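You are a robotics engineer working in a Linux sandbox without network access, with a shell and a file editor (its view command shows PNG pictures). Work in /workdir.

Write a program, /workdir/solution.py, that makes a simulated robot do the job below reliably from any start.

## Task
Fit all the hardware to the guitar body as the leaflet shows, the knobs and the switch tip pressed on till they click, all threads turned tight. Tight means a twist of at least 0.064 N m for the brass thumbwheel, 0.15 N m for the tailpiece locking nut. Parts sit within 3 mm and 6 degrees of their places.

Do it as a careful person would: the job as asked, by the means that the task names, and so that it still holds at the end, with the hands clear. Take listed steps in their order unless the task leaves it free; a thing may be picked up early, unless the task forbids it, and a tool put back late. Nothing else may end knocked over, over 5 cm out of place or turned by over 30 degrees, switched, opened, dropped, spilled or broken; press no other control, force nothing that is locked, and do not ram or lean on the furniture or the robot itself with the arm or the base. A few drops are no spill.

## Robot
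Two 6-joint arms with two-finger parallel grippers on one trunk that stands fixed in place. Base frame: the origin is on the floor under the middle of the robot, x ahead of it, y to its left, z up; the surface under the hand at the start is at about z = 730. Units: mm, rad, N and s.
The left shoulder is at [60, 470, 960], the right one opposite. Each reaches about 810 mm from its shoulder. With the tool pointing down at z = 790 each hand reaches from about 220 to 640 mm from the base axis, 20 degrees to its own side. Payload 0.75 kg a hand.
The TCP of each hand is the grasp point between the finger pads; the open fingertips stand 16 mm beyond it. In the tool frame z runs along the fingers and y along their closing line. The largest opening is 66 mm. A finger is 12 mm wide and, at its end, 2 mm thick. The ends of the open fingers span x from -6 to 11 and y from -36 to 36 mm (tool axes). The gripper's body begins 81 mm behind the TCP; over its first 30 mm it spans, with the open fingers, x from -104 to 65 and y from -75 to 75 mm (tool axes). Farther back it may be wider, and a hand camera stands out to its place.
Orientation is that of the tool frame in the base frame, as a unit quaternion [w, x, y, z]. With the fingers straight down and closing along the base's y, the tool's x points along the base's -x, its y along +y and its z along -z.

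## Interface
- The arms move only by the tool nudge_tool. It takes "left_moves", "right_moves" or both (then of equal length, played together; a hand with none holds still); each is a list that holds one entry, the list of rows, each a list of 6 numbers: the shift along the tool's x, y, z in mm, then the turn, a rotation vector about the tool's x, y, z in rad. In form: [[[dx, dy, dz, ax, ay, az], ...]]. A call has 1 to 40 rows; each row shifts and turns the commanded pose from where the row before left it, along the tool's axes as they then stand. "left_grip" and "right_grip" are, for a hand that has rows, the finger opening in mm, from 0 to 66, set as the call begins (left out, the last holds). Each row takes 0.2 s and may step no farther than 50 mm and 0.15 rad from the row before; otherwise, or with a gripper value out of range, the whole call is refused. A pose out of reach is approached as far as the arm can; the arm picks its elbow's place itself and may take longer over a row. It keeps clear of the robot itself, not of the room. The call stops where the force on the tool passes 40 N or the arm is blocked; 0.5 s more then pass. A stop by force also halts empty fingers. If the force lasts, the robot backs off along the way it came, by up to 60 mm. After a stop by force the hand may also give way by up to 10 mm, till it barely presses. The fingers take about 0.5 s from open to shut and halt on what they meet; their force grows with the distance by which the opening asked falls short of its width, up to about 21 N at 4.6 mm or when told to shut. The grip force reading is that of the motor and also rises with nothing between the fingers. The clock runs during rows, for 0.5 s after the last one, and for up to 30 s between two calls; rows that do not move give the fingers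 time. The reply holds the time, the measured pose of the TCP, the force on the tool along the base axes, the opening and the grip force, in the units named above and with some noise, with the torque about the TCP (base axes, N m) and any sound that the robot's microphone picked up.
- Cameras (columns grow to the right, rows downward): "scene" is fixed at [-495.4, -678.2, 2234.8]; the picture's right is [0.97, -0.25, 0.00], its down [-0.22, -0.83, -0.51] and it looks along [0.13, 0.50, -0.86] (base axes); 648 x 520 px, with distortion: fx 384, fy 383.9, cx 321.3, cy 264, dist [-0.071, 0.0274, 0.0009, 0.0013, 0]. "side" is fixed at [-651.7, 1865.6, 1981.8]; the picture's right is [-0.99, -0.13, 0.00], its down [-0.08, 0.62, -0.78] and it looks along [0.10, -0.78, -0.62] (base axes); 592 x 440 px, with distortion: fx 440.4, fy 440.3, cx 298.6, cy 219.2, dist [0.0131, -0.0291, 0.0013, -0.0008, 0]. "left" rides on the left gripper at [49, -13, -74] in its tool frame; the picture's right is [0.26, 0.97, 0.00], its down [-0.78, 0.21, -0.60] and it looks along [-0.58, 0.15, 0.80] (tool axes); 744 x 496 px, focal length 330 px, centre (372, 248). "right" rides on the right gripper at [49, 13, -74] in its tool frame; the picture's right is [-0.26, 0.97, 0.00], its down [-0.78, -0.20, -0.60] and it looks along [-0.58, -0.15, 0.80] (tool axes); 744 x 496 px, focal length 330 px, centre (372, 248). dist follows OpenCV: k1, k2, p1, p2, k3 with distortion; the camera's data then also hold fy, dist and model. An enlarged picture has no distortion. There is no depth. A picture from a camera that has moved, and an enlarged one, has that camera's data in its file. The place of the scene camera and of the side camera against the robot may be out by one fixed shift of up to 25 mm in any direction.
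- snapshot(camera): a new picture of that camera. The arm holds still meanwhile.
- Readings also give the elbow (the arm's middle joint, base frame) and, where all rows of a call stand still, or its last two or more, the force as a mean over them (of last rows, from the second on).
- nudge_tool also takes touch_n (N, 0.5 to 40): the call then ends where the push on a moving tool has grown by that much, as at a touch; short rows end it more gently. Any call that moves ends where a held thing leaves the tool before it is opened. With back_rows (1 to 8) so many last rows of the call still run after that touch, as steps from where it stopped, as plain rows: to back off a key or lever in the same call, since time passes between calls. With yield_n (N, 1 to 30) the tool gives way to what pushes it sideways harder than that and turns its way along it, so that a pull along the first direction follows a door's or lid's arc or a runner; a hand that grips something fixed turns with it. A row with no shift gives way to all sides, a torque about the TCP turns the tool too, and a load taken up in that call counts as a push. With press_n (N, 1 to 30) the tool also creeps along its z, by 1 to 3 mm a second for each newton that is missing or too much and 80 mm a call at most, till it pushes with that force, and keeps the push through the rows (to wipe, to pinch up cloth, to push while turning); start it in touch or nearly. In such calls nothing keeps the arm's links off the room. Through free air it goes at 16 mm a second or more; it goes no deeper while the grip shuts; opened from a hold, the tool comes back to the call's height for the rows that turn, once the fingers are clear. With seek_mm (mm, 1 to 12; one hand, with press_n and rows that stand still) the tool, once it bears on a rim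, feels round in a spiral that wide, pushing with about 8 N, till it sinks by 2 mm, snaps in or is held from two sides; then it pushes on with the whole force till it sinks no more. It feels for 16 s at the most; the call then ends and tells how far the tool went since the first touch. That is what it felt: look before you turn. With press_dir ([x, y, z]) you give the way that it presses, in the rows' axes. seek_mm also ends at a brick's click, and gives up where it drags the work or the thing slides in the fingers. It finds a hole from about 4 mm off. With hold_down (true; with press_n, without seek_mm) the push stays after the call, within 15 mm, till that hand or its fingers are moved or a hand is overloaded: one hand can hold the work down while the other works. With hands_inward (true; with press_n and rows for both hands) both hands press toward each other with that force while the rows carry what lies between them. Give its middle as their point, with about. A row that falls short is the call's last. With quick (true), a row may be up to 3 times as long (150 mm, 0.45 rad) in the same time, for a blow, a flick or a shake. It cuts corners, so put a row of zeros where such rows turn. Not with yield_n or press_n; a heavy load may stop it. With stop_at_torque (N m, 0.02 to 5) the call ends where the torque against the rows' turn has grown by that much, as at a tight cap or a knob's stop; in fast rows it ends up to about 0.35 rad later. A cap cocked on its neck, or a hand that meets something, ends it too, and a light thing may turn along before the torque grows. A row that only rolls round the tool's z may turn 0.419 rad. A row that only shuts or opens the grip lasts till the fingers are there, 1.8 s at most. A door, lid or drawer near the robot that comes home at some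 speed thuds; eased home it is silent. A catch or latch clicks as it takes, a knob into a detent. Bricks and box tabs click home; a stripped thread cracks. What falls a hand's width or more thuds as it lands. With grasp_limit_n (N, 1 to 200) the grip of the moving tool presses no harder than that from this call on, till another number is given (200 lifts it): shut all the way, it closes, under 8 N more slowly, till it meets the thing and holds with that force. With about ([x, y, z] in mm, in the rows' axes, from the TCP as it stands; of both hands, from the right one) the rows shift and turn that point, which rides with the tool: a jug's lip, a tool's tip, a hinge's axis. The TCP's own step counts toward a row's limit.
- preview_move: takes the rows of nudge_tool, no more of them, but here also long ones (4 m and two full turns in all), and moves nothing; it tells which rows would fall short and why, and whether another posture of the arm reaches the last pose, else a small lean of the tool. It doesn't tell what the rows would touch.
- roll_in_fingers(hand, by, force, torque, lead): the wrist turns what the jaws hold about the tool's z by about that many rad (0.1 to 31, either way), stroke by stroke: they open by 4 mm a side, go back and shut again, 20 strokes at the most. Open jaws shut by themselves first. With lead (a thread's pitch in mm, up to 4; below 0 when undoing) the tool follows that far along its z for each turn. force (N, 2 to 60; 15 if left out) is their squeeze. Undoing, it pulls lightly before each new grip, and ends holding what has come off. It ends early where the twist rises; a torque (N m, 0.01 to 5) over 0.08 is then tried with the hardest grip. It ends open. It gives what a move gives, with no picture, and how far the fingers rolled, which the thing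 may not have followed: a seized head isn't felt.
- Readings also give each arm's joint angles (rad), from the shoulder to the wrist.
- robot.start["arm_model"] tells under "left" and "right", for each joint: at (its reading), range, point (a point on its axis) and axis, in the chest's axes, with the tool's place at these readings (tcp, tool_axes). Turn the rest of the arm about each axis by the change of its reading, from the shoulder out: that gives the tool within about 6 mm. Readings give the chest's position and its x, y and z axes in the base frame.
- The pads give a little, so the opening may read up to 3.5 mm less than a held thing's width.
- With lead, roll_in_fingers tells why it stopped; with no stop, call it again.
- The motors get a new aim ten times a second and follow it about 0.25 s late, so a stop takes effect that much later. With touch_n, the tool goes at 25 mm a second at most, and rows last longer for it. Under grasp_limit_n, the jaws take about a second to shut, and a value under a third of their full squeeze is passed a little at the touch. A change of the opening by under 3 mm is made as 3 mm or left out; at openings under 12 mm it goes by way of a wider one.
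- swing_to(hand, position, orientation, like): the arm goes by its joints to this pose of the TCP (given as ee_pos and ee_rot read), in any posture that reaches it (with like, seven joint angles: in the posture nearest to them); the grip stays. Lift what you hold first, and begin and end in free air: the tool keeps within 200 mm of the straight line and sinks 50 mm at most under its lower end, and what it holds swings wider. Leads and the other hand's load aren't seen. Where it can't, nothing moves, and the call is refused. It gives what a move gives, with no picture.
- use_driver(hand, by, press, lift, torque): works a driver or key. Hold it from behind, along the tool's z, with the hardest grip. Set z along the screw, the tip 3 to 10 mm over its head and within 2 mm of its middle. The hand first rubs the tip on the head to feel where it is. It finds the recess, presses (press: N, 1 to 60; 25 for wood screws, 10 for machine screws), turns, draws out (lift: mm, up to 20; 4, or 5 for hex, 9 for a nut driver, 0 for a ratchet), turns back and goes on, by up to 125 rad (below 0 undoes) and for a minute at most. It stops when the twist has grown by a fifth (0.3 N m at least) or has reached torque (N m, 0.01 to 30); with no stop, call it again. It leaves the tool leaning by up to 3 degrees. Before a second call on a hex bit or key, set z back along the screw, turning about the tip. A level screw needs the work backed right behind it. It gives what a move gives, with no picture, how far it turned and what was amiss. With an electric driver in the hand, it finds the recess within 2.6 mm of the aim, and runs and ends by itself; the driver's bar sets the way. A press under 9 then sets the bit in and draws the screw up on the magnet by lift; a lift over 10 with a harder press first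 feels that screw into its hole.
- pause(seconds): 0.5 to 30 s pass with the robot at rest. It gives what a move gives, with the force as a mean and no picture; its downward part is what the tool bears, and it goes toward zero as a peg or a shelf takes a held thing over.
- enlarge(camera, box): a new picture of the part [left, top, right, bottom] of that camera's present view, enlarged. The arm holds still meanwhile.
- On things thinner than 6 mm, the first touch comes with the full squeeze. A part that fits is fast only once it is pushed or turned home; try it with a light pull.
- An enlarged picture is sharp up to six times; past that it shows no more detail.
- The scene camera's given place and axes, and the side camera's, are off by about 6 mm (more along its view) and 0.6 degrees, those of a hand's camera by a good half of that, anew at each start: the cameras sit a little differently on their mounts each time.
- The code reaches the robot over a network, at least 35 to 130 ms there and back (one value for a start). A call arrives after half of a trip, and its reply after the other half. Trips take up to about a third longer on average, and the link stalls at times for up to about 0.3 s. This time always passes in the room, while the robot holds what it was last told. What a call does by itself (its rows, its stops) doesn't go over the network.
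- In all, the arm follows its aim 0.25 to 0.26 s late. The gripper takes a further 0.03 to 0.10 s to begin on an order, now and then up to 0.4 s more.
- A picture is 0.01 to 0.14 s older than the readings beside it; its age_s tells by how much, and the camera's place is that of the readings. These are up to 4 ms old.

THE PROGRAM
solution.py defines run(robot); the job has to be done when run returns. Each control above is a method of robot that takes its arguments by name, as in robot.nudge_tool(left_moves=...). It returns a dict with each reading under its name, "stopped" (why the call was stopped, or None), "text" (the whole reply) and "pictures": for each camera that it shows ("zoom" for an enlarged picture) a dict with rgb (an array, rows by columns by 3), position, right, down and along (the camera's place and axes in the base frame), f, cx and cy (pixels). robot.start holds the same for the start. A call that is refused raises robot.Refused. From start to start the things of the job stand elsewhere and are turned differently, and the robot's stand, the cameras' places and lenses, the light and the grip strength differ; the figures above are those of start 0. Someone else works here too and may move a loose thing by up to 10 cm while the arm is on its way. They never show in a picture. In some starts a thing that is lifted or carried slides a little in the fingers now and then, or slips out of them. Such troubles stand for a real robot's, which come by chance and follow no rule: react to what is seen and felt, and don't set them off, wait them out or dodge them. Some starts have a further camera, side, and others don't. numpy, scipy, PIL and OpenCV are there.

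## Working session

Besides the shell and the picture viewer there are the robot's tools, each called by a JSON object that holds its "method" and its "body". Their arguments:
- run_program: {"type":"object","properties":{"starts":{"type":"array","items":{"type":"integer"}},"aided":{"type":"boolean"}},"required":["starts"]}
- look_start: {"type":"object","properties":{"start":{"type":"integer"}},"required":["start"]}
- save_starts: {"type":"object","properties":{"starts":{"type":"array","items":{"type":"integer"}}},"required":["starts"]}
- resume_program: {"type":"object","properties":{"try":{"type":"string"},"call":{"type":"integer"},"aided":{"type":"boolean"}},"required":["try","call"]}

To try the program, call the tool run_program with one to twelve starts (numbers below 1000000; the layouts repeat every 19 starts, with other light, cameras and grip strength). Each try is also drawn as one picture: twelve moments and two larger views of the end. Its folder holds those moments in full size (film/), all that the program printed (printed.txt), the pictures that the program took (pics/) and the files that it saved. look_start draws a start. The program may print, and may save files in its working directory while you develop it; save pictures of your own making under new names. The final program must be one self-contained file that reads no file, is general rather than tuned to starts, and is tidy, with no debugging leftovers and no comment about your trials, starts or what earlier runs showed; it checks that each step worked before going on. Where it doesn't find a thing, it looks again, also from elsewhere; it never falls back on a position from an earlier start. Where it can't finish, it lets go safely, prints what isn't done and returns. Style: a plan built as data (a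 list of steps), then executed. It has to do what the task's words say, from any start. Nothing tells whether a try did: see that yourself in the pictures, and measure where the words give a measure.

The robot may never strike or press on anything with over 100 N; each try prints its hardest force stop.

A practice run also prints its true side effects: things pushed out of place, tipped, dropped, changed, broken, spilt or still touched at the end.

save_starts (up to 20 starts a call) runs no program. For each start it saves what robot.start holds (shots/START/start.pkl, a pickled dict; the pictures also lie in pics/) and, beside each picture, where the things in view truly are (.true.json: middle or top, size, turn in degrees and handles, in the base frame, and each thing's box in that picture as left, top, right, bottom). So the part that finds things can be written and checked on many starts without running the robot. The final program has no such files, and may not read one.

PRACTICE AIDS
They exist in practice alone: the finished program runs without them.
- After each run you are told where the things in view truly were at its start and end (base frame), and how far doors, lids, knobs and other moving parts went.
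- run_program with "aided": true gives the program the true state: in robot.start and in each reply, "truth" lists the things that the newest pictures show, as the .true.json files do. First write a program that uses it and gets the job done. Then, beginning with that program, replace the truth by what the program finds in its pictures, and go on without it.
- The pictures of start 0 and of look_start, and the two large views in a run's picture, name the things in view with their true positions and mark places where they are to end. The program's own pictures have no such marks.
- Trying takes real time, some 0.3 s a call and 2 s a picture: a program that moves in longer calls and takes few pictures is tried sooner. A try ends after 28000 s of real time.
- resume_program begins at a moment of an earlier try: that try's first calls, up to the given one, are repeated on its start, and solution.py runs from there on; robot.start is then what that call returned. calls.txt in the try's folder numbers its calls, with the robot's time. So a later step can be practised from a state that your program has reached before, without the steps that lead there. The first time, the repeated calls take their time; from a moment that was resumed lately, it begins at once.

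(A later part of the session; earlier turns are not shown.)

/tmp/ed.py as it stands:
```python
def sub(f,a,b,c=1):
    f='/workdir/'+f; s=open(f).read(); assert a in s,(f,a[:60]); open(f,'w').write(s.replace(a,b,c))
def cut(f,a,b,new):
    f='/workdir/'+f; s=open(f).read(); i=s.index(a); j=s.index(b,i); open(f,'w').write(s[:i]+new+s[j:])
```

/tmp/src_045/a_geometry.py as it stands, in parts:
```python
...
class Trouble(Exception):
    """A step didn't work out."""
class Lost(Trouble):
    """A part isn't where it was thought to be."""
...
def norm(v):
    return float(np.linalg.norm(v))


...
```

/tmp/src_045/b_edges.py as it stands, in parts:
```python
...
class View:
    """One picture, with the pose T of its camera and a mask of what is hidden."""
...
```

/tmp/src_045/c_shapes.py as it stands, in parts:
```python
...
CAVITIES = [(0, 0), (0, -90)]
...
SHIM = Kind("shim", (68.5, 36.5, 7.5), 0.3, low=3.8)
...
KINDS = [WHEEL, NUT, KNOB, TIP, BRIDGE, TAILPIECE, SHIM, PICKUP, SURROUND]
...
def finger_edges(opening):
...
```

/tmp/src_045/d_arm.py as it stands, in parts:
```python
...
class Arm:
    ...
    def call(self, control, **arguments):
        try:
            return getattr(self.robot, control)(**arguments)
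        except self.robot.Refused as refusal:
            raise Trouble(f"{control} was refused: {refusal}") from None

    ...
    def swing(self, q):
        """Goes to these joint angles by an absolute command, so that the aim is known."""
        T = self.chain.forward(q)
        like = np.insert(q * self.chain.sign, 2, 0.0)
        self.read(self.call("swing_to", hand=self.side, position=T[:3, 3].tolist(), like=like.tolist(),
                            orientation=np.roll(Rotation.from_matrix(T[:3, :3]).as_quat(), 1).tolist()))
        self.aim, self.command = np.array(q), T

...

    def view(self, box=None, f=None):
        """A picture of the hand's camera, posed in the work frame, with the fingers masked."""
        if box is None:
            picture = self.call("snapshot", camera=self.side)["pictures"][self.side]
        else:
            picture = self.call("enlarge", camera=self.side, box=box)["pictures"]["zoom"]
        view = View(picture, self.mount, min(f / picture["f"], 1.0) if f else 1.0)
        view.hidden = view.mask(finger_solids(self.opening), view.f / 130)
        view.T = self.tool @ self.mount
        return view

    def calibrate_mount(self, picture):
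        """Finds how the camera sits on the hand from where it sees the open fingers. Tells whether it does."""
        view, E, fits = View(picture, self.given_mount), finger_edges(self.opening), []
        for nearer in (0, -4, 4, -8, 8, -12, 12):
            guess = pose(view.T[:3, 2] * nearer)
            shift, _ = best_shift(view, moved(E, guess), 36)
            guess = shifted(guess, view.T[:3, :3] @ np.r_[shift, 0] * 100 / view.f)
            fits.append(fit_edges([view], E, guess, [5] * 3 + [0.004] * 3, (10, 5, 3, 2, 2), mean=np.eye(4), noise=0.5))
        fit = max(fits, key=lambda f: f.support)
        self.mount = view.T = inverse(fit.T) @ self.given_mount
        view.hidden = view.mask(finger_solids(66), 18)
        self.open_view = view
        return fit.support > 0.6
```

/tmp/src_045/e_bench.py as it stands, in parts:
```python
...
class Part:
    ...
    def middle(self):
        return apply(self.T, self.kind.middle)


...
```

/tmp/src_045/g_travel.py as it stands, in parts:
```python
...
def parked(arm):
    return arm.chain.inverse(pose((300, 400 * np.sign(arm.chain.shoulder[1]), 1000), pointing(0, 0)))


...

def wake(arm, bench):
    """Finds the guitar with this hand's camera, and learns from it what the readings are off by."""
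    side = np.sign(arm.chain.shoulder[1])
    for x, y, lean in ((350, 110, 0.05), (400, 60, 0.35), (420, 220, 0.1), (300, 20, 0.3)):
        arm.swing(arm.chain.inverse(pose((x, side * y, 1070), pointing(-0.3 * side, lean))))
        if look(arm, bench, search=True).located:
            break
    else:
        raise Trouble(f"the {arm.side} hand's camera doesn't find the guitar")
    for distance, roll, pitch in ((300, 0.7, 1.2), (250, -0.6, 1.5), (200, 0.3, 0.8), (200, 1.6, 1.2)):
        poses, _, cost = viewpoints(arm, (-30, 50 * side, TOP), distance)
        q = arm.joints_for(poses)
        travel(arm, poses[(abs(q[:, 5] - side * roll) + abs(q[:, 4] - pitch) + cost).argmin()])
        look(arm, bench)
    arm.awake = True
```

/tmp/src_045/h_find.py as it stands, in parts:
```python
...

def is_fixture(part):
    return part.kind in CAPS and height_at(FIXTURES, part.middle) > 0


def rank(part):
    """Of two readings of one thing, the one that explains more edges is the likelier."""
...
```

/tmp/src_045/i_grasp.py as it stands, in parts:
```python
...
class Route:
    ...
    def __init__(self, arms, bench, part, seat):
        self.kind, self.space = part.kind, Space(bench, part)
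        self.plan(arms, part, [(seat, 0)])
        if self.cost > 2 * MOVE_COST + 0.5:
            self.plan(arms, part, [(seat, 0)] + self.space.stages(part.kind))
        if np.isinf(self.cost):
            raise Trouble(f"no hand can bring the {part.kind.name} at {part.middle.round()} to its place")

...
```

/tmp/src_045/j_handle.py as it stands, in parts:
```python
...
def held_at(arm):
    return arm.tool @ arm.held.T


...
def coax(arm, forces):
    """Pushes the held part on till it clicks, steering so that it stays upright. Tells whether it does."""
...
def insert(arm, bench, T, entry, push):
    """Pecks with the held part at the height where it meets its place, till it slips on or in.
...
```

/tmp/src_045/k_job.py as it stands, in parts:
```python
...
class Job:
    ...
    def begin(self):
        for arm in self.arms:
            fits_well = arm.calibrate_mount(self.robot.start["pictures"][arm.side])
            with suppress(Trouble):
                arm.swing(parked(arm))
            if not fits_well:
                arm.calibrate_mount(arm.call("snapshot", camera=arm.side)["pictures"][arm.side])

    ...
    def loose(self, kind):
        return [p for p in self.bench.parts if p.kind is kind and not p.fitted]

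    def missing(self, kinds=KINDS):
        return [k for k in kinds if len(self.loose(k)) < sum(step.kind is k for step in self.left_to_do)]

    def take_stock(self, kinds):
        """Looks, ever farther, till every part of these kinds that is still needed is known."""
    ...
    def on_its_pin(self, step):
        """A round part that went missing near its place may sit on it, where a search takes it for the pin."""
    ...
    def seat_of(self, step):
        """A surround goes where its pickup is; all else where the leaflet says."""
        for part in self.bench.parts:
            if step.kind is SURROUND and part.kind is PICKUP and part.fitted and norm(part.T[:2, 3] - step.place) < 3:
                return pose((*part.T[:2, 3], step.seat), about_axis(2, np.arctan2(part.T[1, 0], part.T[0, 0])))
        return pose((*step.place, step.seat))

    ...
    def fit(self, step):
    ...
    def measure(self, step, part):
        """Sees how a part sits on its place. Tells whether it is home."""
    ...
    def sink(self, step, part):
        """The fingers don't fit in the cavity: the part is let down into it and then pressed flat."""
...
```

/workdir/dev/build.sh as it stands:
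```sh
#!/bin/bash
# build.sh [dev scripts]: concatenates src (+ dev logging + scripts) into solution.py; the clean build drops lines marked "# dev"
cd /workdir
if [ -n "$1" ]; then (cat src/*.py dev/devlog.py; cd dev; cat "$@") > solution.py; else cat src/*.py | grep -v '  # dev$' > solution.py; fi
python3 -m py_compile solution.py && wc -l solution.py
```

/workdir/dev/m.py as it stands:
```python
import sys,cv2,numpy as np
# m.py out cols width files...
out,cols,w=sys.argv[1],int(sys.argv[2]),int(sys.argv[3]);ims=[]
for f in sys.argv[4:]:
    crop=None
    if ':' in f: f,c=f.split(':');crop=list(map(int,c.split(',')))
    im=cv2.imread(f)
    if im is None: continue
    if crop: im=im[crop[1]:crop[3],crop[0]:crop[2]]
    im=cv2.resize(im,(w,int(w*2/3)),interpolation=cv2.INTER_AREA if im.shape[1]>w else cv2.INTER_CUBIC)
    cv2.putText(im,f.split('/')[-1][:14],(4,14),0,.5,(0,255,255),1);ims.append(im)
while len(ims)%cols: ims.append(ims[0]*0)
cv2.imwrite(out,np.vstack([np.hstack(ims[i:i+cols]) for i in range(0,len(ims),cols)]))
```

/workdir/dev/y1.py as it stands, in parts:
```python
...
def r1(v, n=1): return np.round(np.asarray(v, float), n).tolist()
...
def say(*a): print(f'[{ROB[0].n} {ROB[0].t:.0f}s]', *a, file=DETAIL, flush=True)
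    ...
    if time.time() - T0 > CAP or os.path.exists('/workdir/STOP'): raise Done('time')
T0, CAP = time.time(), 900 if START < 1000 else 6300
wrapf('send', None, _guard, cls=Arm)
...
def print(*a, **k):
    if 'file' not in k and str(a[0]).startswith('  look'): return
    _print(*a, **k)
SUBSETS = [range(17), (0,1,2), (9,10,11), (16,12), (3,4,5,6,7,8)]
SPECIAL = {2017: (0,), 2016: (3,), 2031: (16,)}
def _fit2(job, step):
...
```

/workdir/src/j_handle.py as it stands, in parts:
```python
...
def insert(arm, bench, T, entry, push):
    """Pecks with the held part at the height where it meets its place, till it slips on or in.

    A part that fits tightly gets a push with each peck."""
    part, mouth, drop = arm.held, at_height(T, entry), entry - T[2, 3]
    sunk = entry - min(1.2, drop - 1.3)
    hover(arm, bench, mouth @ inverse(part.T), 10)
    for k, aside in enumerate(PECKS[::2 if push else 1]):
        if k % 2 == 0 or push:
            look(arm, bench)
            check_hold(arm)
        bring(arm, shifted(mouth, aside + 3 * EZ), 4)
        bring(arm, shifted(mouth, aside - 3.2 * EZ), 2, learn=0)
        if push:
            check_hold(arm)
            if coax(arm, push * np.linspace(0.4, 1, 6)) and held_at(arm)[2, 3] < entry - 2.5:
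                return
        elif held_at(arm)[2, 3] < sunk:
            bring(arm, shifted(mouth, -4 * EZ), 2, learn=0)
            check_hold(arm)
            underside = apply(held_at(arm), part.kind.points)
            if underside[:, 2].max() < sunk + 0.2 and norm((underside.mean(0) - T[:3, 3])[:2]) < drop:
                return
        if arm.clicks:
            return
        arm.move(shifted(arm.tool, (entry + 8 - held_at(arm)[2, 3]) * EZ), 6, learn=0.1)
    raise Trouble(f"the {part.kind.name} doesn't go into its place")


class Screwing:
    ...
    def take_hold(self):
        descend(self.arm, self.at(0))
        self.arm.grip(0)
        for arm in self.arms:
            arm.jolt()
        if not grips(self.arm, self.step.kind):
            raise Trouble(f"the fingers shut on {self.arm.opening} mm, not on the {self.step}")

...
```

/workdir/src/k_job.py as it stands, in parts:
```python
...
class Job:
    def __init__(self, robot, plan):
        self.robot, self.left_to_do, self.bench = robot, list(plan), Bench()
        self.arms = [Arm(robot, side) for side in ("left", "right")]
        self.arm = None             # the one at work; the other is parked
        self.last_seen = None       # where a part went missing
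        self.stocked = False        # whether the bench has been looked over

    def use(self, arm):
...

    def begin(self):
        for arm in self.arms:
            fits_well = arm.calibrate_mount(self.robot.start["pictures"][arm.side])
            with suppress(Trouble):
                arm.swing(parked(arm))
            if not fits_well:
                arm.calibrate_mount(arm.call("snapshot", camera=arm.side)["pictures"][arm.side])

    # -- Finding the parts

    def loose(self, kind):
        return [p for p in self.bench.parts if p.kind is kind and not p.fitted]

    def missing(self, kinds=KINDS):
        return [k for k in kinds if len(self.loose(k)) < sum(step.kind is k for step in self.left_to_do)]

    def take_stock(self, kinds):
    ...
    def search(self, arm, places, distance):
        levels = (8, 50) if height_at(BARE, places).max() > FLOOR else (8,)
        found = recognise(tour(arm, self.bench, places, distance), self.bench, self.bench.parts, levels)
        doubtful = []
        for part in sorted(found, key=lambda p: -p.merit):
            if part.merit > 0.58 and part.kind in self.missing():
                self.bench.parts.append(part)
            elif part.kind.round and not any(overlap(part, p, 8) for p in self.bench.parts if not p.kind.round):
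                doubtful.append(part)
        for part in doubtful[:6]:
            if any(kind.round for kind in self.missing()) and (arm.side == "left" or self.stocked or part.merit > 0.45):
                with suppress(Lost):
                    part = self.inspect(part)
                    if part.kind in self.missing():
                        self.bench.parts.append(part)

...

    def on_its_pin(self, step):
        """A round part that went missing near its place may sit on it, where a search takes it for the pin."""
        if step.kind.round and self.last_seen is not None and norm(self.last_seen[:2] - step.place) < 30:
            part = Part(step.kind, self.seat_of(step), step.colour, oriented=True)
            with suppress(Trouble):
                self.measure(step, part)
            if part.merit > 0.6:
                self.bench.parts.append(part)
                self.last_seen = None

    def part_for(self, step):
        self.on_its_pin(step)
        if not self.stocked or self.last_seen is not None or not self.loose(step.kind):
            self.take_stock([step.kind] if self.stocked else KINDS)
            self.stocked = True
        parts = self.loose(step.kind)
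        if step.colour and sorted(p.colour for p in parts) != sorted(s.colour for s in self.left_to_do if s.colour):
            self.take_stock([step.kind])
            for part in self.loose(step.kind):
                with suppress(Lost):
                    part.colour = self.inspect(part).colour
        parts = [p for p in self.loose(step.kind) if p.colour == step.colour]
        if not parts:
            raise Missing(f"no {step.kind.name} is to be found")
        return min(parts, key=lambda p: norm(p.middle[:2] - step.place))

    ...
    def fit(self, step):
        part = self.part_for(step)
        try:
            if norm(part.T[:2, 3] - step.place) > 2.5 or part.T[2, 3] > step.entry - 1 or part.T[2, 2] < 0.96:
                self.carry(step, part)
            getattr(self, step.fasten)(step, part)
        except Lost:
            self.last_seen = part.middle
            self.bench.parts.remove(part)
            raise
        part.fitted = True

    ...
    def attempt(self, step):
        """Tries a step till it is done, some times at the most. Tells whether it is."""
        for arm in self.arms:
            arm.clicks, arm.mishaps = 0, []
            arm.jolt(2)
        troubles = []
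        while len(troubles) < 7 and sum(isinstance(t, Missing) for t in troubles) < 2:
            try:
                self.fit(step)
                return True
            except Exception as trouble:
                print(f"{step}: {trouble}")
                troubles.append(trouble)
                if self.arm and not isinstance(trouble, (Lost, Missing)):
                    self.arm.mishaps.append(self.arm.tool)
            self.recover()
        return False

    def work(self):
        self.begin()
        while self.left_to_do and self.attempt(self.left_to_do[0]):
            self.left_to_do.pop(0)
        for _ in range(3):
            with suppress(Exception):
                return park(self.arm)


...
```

```bash
cd /workdir; for s in 2031 2014 2032; do cat runs/045_start$s/printed.txt; ls runs/045_start$s/pics/*zoom.png | sort -t/ -k4 -n | tail -1; done > /tmp/o.txt; cat /tmp/o.txt; python3 dev/m.py /tmp/a.png 3 500 $(grep zoom /tmp/o.txt); tail -150 runs/045_start2031/calls.txt | awk '{printf "%s:%s:%s ", $1,$2,substr($4,1,2)} END {print ""}'; grep -n -B12 -A3 "can't reach" runs/042_start1059/detail.txt | cut -c1-160
```

```text
switch tip at (88, -134): the right arm can't reach there
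switch tip at (88, -134): the right arm can't reach there
switch tip at (88, -134): the right arm can't reach there
switch tip at (88, -134): the right arm can't reach there
runs/045_start2031/pics/2053_zoom.png
locking nut at (41, 102): the fingers don't get down
runs/045_start2014/pics/1776_zoom.png
runs/045_start2032/pics/1413_zoom.png
1838:2790.0:sw 1839:2798.6:nu 1840:2804.8:nu 1841:2806.1:nu 1842:2806.2:sn 1843:2806.3:en 1844:2807.5:nu 1845:2809.2:nu 1846:2809.3:en 1847:2810.7:nu 1848:2810.7:en 1849:2811.9:nu 1850:2811.9:en 1851:2813.1:nu 1852:2813.2:en 1853:2814.6:nu 1854:2814.6:en 1855:2815.9:nu 1856:2816.0:en 1857:2817.3:nu 1858:2817.4:en 1859:2818.9:nu 1860:2819.0:sn 1861:2819.1:en 1862:2820.9:nu 1863:2821.7:sw 1864:2830.3:nu 1865:2836.6:nu 1866:2836.7:sn 1867:2838.3:nu 1868:2838.4:sn 1869:2838.5:en 1870:2840.1:nu 1871:2841.7:nu 1872:2843.2:nu 1873:2843.9:nu 1874:2845.4:nu 1875:2847.7:nu 1876:2848.9:nu 1877:2849.8:nu 1878:2875.6:sw 1879:2877.1:nu 1880:2878.5:nu 1881:2878.5:sn 1882:2878.7:en 1883:2880.5:nu 1884:2881.8:nu 1885:2883.0:nu 1886:2884.0:nu 1887:2884.9:nu 1888:2887.1:nu 1889:2887.1:en 1890:2888.6:nu 1891:2889.3:sw 1892:2892.1:nu 1893:2893.7:nu 1894:2893.7:sn 1895:2893.8:en 1896:2894.8:nu 1897:2896.8:nu 1898:2896.8:en 1899:2898.0:nu 1900:2898.1:en 1901:2899.3:nu 1902:2899.3:en 1903:2900.5:nu 1904:2900.6:en 1905:2901.8:nu 1906:2901.8:en 1907:2903.2:nu 1908:2903.2:en 1909:2904.6:nu 1910:2904.6:en 1911:2906.0:nu 1912:2906.1:sn 1913:2906.2:en 1914:2907.6:nu 1915:2909.3:nu 1916:2909.4:en 1917:2910.6:nu 1918:2910.6:en 1919:2911.8:nu 1920:2911.9:en 1921:2913.2:nu 1922:2913.3:en 1923:2914.6:nu 1924:2914.7:en 1925:2916.0:nu 1926:2916.0:en 1927:2917.4:nu 1928:2917.5:en 1929:2918.7:nu 1930:2918.7:en 1931:2920.1:nu 1932:2920.1:en 1933:2921.3:nu 1934:2921.4:en 1935:2922.7:nu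 1936:2922.8:en 1937:2924.1:nu 1938:2924.2:en 1939:2925.4:nu 1940:2925.4:en 1941:2926.8:nu 1942:2926.8:en 1943:2928.2:nu 1944:2928.2:en 1945:2929.6:nu 1946:2929.6:en 1947:2930.6:nu 1948:2932.5:nu 1949:2934.9:nu 1950:2936.2:nu 1951:2936.3:sn 1952:2936.4:en 1953:2937.3:sw 1954:2938.3:nu 1955:2939.2:nu 1956:2939.3:sn 1957:2941.2:nu 1958:2942.7:nu 1959:2944.5:nu 1960:2945.6:nu 1961:2946.6:nu 1962:2948.5:nu 1963:2950.1:nu 1964:2950.1:sn 1965:2950.3:en 1966:2951.2:sw 1967:2952.7:nu 1968:2953.7:nu 1969:2953.7:sn 1970:2955.6:nu 1971:2956.9:nu 1972:2958.7:nu 1973:2959.8:nu 1974:2960.9:nu 1975:2962.1:nu 1976:2963.3:nu 1977:2964.4:nu 1978:2965.6:nu 1979:2966.7:nu 1980:2967.7:nu 1981:2969.8:nu 1982:2971.4:nu 1983:2971.4:sn 1984:2971.6:en 1985:2972.4:sw 1986:2981.0:nu 1987:2982.2:nu 
665-[1434 2197s]    press 4.2 [-0.1, 0.0] [88.0, -133.9, 64.8] F [11.0, -13.0, -2.0]  T[88.0, -134.0, 57.5] t1
666-[1435 2197s]   hold [-0.1, -0.0, 0.1] [0.0, -0.1, 0.0] sup 0.87 w 9.6 p 259 [87.9, -133.9, 57.2] T[88.0, -134.0, 57.5] t1 [None, 0.01]
667-[1436 2198s]    press 5.1 [-0.1, 0.1] [87.8, -134.1, 65.4] F [15.0, -19.0, -1.0]  T[88.0, -134.0, 58.5] t1
668-[1437 2198s]   hold [0.1, -0.0, -0.1] [-0.0, 0.2, -0.0] sup 0.90 w 9.6 p 260 [87.7, -134.0, 58.1] T[88.0, -134.0, 58.5] t1 [None, 0.01]
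669-[1438 2200s]    press 6.1 [-0.1, 0.0] [88.0, -133.7, 65.7] F [16.0, -17.0, 4.0]  T[88.0, -133.0, 58.5] t1
670-[1439 2200s]   hold [0.0, -0.0, -0.1] [-0.0, -0.0, -0.0] sup 0.88 w 9.6 p 261 [87.9, -133.6, 58.2] T[88.0, -133.0, 58.5] t1 [None, 0.01]
671-[1440 2201s]    press 7.0 [-0.1, 0.0] [87.6, -133.9, 65.6] F [-6.0, 9.0, 6.0]  T[88.0, -133.0, 58.5] t1
672-[1441 2201s]   hold [0.0, 0.0, 0.1] [-0.0, 0.3, -0.0] sup 0.89 w 9.6 p 262 [87.5, -133.9, 58.1] T[88.0, -133.0, 58.5] t1 [None, 0.01]
673-[1442 2202s]    press 8.0 [-0.0, 0.0] [87.9, -133.6, 65.0] F [-2.0, 1.0, 7.0]  T[88.0, -133.0, 57.5] t1
674-[1443 2202s]   hold [-0.1, 0.0, 0.2] [0.0, 0.0, 0.0] sup 0.86 w 9.6 p 263 [87.9, -133.6, 57.3] T[88.0, -133.0, 57.5] t1 [None, 0.01]
675-[1445 2204s]   look l G p 264 [('0.99', 108), ('1.00', 71)] [-0.1, 0.1, 0.0] slide [0.4, -0.2, -0.1] 
676-[1446 2204s]   hold [1.3, -0.0, 0.2] [-0.1, 6.0, -0.1] sup 0.85 w 9.6 p 265 [88.0, -134.0, 66.5] T[87.0, -133.0, 66.5] t5 [None, 0.0]
677:[1446 2204s] RECOVER the left arm can't reach there
678-[1446 2204s]  STAGE [64.0, 148.0, 42.0] [0.0, 0.0, 1.0] tilt -33
679-[1451 2220s]   look l G p 266 [('0.98', 85), ('0.71', 12)] [-0.1, -0.2, -0.4] slide [0.4, -0.2, -0.1] 
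680-[1453 2222s]   look l G p 267 [('1.00', 52), ('0.75', 3)] [0.0, 0.2, 0.1] slide [0.4, -0.1, -0.1] 
```

View /tmp/a.png

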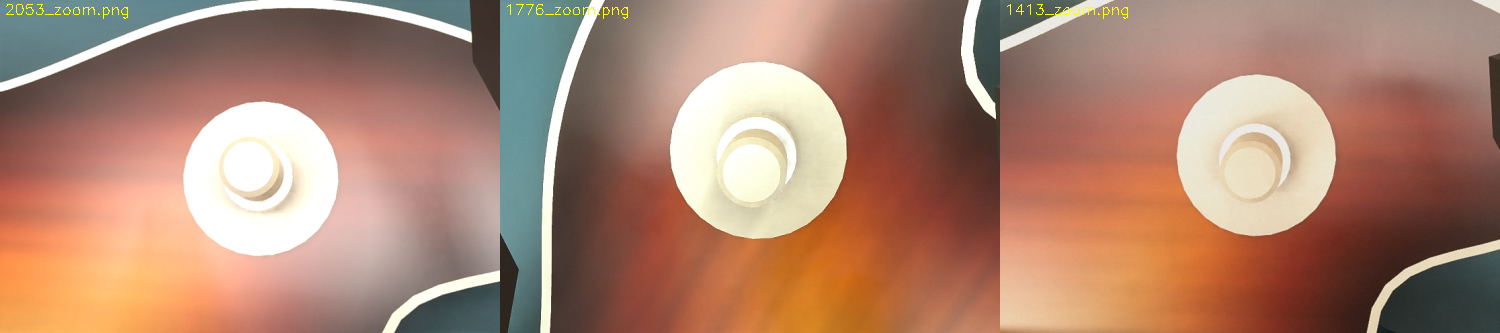

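```bash
cd /workdir; python3 - <<'E'
import sys; sys.path.insert(0,'/tmp')
from ed import *
# 1. calibration
sub('src/d_arm.py', '''    def view(self, box=None, f=None):
        """A picture of the hand's camera, posed in the work frame, with the fingers masked."""
        if box is None:
            picture = self.call("snapshot", camera=self.side)["pictures"][self.side]
        else:
            picture = self.call("enlarge", camera=self.side, box=box)["pictures"]["zoom"]
''', '''    def picture(self, box=None):
        if box is None:
            return self.call("snapshot", camera=self.side)["pictures"][self.side]
        return self.call("enlarge", camera=self.side, box=box)["pictures"]["zoom"]

    def view(self, box=None, f=None):
        """A picture of the hand's camera, posed in the work frame, with the fingers masked."""
        picture = self.picture(box)
''')
sub('src/d_arm.py', '''    def calibrate_mount(self, picture):
        """Finds how the camera sits on the hand from where it sees the open fingers. Tells whether it does."""
        view, E, fits = View(picture, self.given_mount), finger_edges(self.opening), []
        for nearer in (0, -4, 4, -8, 8, -12, 12):
''', '''    def calibrate_mount(self, pictures):
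        """Finds how the camera sits on the hand from where it sees the open fingers. Tells whether it does.

        In the mean of the pictures the background blurs and the fingers stand out."""
        picture = dict(pictures[0], rgb=np.mean([p["rgb"] for p in pictures], axis=0).astype(np.uint8))
        view, E, fits = View(picture, self.given_mount), finger_edges(self.opening), []
        for nearer in range(-14, 15, 2):
''')
sub('src/d_arm.py', "        return fit.support > 0.6\n", "        self.dev = fit  # dev\n        return fit.support > 0.9\n")
sub('src/g_travel.py', '''def wake(arm, bench):
''', '''def calibrate(arm):
    """Parks a hand, and rolls it about till it is known how its camera sits on it."""
    pictures = [arm.robot.start["pictures"][arm.side]]
    for rolls in ((0, 0.8, -0.8), (-1.5, 1.5, 0.4)):
        for roll in rolls:
            with suppress(Trouble):
                arm.swing(parked(arm) + roll * np.eye(6)[5])
                pictures.append(arm.picture())
        if arm.calibrate_mount(pictures):
            break
    with suppress(Trouble):
        arm.swing(parked(arm))


def wake(arm, bench):
''')
cut('src/k_job.py', "    def begin(self):", "    # -- Finding the parts", "")
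sub('src/k_job.py', "        self.begin()\n", "        for arm in self.arms:\n            calibrate(arm)\n")
# 2. false parts
sub('src/h_find.py', '''def is_fixture(part):
    return part.kind''', '''def is_fixture(part):
    """Whether a supposed part is where something else passes for it, as an empty cavity does for a shim."""
    if part.kind is SHIM:
        return abs(part.T[0, 0]) > 0.96 and any(norm(part.middle[:2] - xy) < 14 for xy in CAVITIES)
    return part.kind''')
sub('src/i_grasp.py', 'raise Trouble(f"no hand can bring', 'raise Lost(f"no hand can bring')
sub('src/k_job.py', '''        self.last_seen = None       # where a part went missing
''', '''        self.last_seen = None       # where a part went missing
        self.letdowns = []          # where a part was thought to be, but wasn't to be had
''')
sub('src/k_job.py', '''        for part in sorted(found, key=lambda p: -p.merit):
            if part.merit''', '''        for part in sorted(found, key=lambda p: -p.merit):
            if sum(norm(part.middle - place) < 12 for place in self.letdowns) > 1:
                continue
            if part.merit''')
cut('src/k_job.py', "    def on_its_pin(self, step):", "        parts = self.loose(step.kind)\n", '''    def try_its_place(self, step):
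        """A part that went missing near its place may sit there, where a search takes it for the pin or cavity."""
        part = Part(step.kind, self.seat_of(step), step.colour, oriented=True)
        with suppress(Trouble):
            if step.kind is SHIM:
                self.sink(step, part)
                part.merit = 1.0
            else:
                self.measure(step, part)
        if part.merit > 0.6:
            self.bench.parts.append(part)
            self.last_seen = None

    def part_for(self, step):
        near = self.last_seen is not None and norm(self.last_seen[:2] - step.place) < 30
        if near and step.kind.round:
            self.try_its_place(step)
        if not self.stocked or self.last_seen is not None or not self.loose(step.kind):
            self.take_stock([step.kind] if self.stocked else KINDS)
            self.stocked = True
        if near and step.kind is SHIM and self.missing([SHIM]):
            self.try_its_place(step)
''')
sub('src/k_job.py', '''        if not parts:
            raise Missing''', '''        if not parts:
            self.letdowns.clear()
            raise Missing''')
sub('src/k_job.py', '''            self.last_seen = part.middle
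            self.bench.parts.remove(part)
''', '''            self.last_seen = part.middle
            self.letdowns.append(part.middle)
            self.bench.parts.remove(part)
''')
sub('src/k_job.py', "        troubles = []\n", "        troubles, self.letdowns = [], []\n")
# 3. tight fit
sub('src/j_handle.py', '''            if coax(arm, push * np.linspace(0.4, 1, 6)) and held_at(arm)[2, 3] < entry - 2.5:
                return
''', '''            for forces in push * np.linspace((0.4, 1.1), (1, 1.7), 6).T:
                depth = entry - held_at(arm)[2, 3] if coax(arm, forces) else 0
                if depth > 2.5:
                    return
                if depth < 0.6:
                    break
''')
sub('src/j_handle.py', "    A part that fits tightly gets a push with each peck.", "    A part that fits tightly gets a push with each peck, and a harder one once it has entered.")
E
grep -n "class Lost" -B6 -A8 src/a_geometry.py; grep -n "begin\|on_its_pin" src/*.py dev/y1.py dev/devlog.py; sed -n '/def use/,/def take_stock/p' src/k_job.py; python3 -c "
import numpy as np
print(8 * np.linspace((0.4, 1.1), (1, 1.7), 6).T)"; grep -n "peer\|suppress(Lost)" src/*.py
```

```text
15-
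16-
17-class Trouble(Exception):
18-    """A step didn't work out."""
19-
20-
21:class Lost(Trouble):
22-    """A part isn't where it was thought to be."""
23-
24-
25-class Missing(Trouble):
26-    """A part is nowhere to be found."""
27-
28-
29-# ----------------------------------------------------------------------------
src/j_handle.py:238:        """Opens, and goes back to the stroke's beginning at this height above it. Gives the stroke's length."""
    def use(self, arm):
        if self.arm not in (arm, None):
            park(self.arm)
        self.arm = arm
        if not arm.awake:
            wake(arm, self.bench)
        return arm

    # -- Finding the parts

    def loose(self, kind):
        return [p for p in self.bench.parts if p.kind is kind and not p.fitted]

    def missing(self, kinds=KINDS):
        return [k for k in kinds if len(self.loose(k)) < sum(step.kind is k for step in self.left_to_do)]

    def take_stock(self, kinds):
[[ 3.2   4.16  5.12  6.08  7.04  8.  ]
 [ 8.8   9.76 10.72 11.68 12.64 13.6 ]]
src/g_travel.py:91:def peer(arm, bench, middle, radius, way):
src/k_job.py:90:                with suppress(Lost):
src/k_job.py:95:    def peer(self, middle, radius, way):
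src/k_job.py:97:        with suppress(Lost):
src/k_job.py:98:            return peer(self.use(arms[0]), self.bench, middle, radius, way)
src/k_job.py:99:        return peer(self.use(arms[1]), self.bench, middle, radius, way)
src/k_job.py:106:            views = [self.peer(part.middle, 25, (0.85 + 0.4 * attempt) * way - EZ) for way in ways]
src/k_job.py:140:                with suppress(Lost):
src/k_job.py:196:            yield self.peer(part.middle, 0.6 * part.kind.length + 12, 0.8 * way - EZ)
```

```bash
cd /workdir; python3 - <<'E'
import sys; sys.path.insert(0,'/tmp')
from ed import *
sub('dev/y1.py', "SPECIAL = {2017: (0,), 2016: (3,), 2031: (16,)}", "SPECIAL = {2017: (12,), 2016: (3, 4), 2031: (16,)}\nwrapf('calibrate_mount', lambda r, b, arm, p: say(' MOUNT', arm.side, len(p), r1(arm.mount[:3,3] - arm.given_mount[:3,3]), '%.2f' % arm.dev.support), cls=Arm)")
sub('dev/y1.py', "900 if START < 1000 else 6300", "780")
E
dev/build.sh y1.py
```

```text
2468 solution.py
```

{"method": "run_program", "body": {"starts": [2016,2017], "aided": true}}

```text
start 2016: the program ran to its end; ended at 390 s after 198 calls; force stops 0; side effects: none; picture: runs/047_start2016/film.png
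truly, at the start (base frame, mm): maple pickup shim middle [389.0, -258.0, 743.0], turned -90.0 degrees; nickel pickup middle [490.0, -258.0, 749.0], turned -90.0 degrees; pickup surround middle [600.0, -258.0, 750.0], turned -90.0 degrees; maple pickup shim middle [321.0, -371.0, 740.0], turned 0.0 degrees; nickel pickup middle [508.0, -362.0, 749.0], turned -147.0 degrees; pickup surround middle [600.0, -334.0, 750.0], turned -90.0 degrees; six-saddle bridge middle [582.0, 290.0, 752.0], turned 0.0 degrees; tailpiece bar middle [628.0, 290.0, 754.0], turned 0.0 degrees; brass thumbwheel middle [532.0, 340.0, 749.0], turned 90.0 degrees; tailpiece locking nut middle [480.0, 328.0, 745.0], turned 90.0 degrees; brass thumbwheel middle [532.0, 288.0, 749.0], turned 90.0 degrees; tailpiece locking nut middle [480.0, 276.0, 745.0], turned 90.0 degrees; white volume knob middle [418.0, 381.0, 742.0], turned 102.0 degrees; white volume knob middle [437.0, 330.0, 746.0], turned -62.0 degrees; black tone knob middle [373.0, 250.0, 746.0], turned -141.0 degrees; black tone knob middle [425.0, 230.0, 746.0], turned -85.0 degrees
truly, at the end (base frame, mm): maple pickup shim middle [498.0, 0.0, 769.0], turned -90.0 degrees; nickel pickup middle [490.0, -258.0, 749.0], turned -90.0 degrees; pickup surround middle [600.0, -258.0, 750.0], turned -90.0 degrees; maple pickup shim middle [500.0, -89.0, 769.0], turned 90.0 degrees; nickel pickup middle [508.0, -362.0, 749.0], turned -147.0 degrees; pickup surround middle [600.0, -334.0, 750.0], turned -90.0 degrees; six-saddle bridge middle [582.0, 290.0, 752.0], turned 0.0 degrees; tailpiece bar middle [628.0, 290.0, 754.0], turned 0.0 degrees; brass thumbwheel middle [532.0, 340.0, 749.0], turned 90.0 degrees; tailpiece locking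 nut middle [480.0, 328.0, 745.0], turned 90.0 degrees; brass thumbwheel middle [532.0, 288.0, 749.0], turned 90.0 degrees; tailpiece locking nut middle [480.0, 276.0, 745.0], turned 90.0 degrees; white volume knob middle [418.0, 381.0, 741.0], turned 102.0 degrees; white volume knob middle [437.0, 330.0, 746.0], turned -62.0 degrees; black tone knob middle [373.0, 250.0, 746.0], turned -141.0 degrees; black tone knob middle [425.0, 230.0, 746.0], turned -85.0 degrees
ended 
rss 236 calls 198 pics 60 t 389.8 real 410 cpu 120

start 2017: the program ran to its end; ended at 224 s after 113 calls; force stops 0; side effects: none; picture: runs/047_start2017/film.png
truly, at the start (base frame, mm): maple pickup shim middle [419.0, -261.0, 743.0], turned 122.0 degrees; nickel pickup middle [540.0, -258.0, 749.0], turned -90.0 degrees; pickup surround middle [650.0, -258.0, 750.0], turned -90.0 degrees; maple pickup shim middle [428.0, -351.0, 743.0], turned -32.0 degrees; nickel pickup middle [540.0, -334.0, 749.0], turned -90.0 degrees; pickup surround middle [650.0, -334.0, 750.0], turned -90.0 degrees; six-saddle bridge middle [632.0, 290.0, 752.0], turned 0.0 degrees; tailpiece bar middle [678.0, 290.0, 754.0], turned 0.0 degrees; brass thumbwheel middle [582.0, 340.0, 749.0], turned 90.0 degrees; tailpiece locking nut middle [530.0, 328.0, 745.0], turned 90.0 degrees; brass thumbwheel middle [582.0, 288.0, 749.0], turned 90.0 degrees; tailpiece locking nut middle [530.0, 276.0, 745.0], turned 90.0 degrees; white volume knob middle [369.0, 193.0, 742.0], turned -102.0 degrees; white volume knob middle [420.0, 255.0, 746.0], turned -18.0 degrees; black tone knob middle [472.0, 234.0, 746.0], turned 132.0 degrees; black tone knob middle [487.0, 388.0, 737.0], turned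 178.0 degrees
truly, at the end (base frame, mm): maple pickup shim middle [419.0, -261.0, 743.0], turned 122.0 degrees; nickel pickup middle [540.0, -258.0, 749.0], turned -90.0 degrees; pickup surround middle [650.0, -258.0, 750.0], turned -90.0 degrees; maple pickup shim middle [428.0, -351.0, 743.0], turned -32.0 degrees; nickel pickup middle [540.0, -334.0, 749.0], turned -90.0 degrees; pickup surround middle [650.0, -334.0, 750.0], turned -90.0 degrees; six-saddle bridge middle [632.0, 290.0, 752.0], turned 0.0 degrees; tailpiece bar middle [678.0, 290.0, 754.0], turned 0.0 degrees; brass thumbwheel middle [582.0, 340.0, 749.0], turned 90.0 degrees; tailpiece locking nut middle [530.0, 328.0, 745.0], turned 90.0 degrees; brass thumbwheel middle [582.0, 288.0, 749.0], turned 90.0 degrees; tailpiece locking nut middle [530.0, 276.0, 745.0], turned 90.0 degrees; white volume knob middle [457.0, 32.0, 791.0], turned -15.0 degrees; white volume knob middle [420.0, 255.0, 746.0], turned -18.0 degrees; black tone knob middle [472.0, 234.0, 746.0], turned 132.0 degrees; black tone knob middle [487.0, 388.0, 737.0], turned 178.0 degrees
ended 
rss 207 calls 113 pics 37 t 223.4 real 219 cpu 53
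```

```bash
cd /workdir; grep -h "MOUNT\|SEARCH" runs/047_*/detail.txt | cut -c1-330; dev/build.sh; grep -n "dev\b\|\.dev\|open(\|pickle" solution.py | head; python3 -m pyflakes solution.py 2>&1 | head; awk 'length>125' solution.py | wc -l; cp solution.py /tmp/solution_048.py; rm -rf /tmp/src_048; cp -r src /tmp/src_048; rm -f STOP; df -h /workdir | tail -1
```

```text
[6 5s]  MOUNT left 4 [7.2, 1.4, -2.9] 1.00
[13 12s]  MOUNT right 4 [3.8, -1.0, -0.2] 1.00
[58 124s]  SEARCH [('bknob', [-74.0, 230.0, 8.0], 0.95), ('bknob', [-126.0, 250.0, 7.0], 0.93), ('piece', [129.0, 290.0, 13.0], 0.91), ('wheel', [33.0, 340.0, 10.0], 0.88), ('wknob', [-62.0, 330.0, 7.0], 0.87), ('wknob', [-80.0, 381.0, 3.0], 0.84), ('g nut', [-19.0, 328.0, 6.0], 0.81), ('ridge', [83.0, 290.0, 12.0], 0.76), ('g n
[86 176s]  SEARCH [('round', [101.0, -258.0, 11.0], 0.96), ('shim', [-110.0, -258.0, 4.0], 0.91), ('round', [101.0, -334.0, 11.0], 0.89), ('ickup', [-9.0, -258.0, 10.0], 0.88), ('ickup', [9.0, -362.0, 10.0], 0.87)] missing ['shim']
[108 232s]  SEARCH [('shim', [-179.0, -371.0, 1.0], 0.74)] missing []
[6 5s]  MOUNT left 4 [0.5, -0.1, 0.5] 1.00
[13 12s]  MOUNT right 4 [-1.7, 1.5, -0.3] 1.00
[49 74s]  SEARCH [('wheel', [33.0, 288.0, 10.0], 1.0), ('bknob', [-77.0, 234.0, 8.0], 0.93), ('piece', [129.0, 290.0, 13.0], 0.92), ('wheel', [33.0, 340.0, 10.0], 0.89), ('wknob', [-129.0, 255.0, 7.0], 0.86), ('wknob', [-179.0, 193.0, 3.0], 0.83), ('bknob', [-62.0, 387.0, -1.0], 0.81), ('ridge', [83.0, 290.0, 11.0], 0.75), ('g n
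[77 158s]  SEARCH [('round', [101.0, -258.0, 12.0], 0.96), ('round', [101.0, -334.0, 12.0], 0.95), ('ickup', [-10.0, -334.0, 10.0], 0.92), ('shim', [-121.0, -351.0, 4.0], 0.9), ('shim', [-130.0, -261.0, 4.0], 0.87), ('ickup', [-9.0, -258.0, 10.0], 0.83)] missing []
2278 solution.py
python3.13: No module named pyflakes
0
/dev/vda        252G   25G   57G  31% /
```

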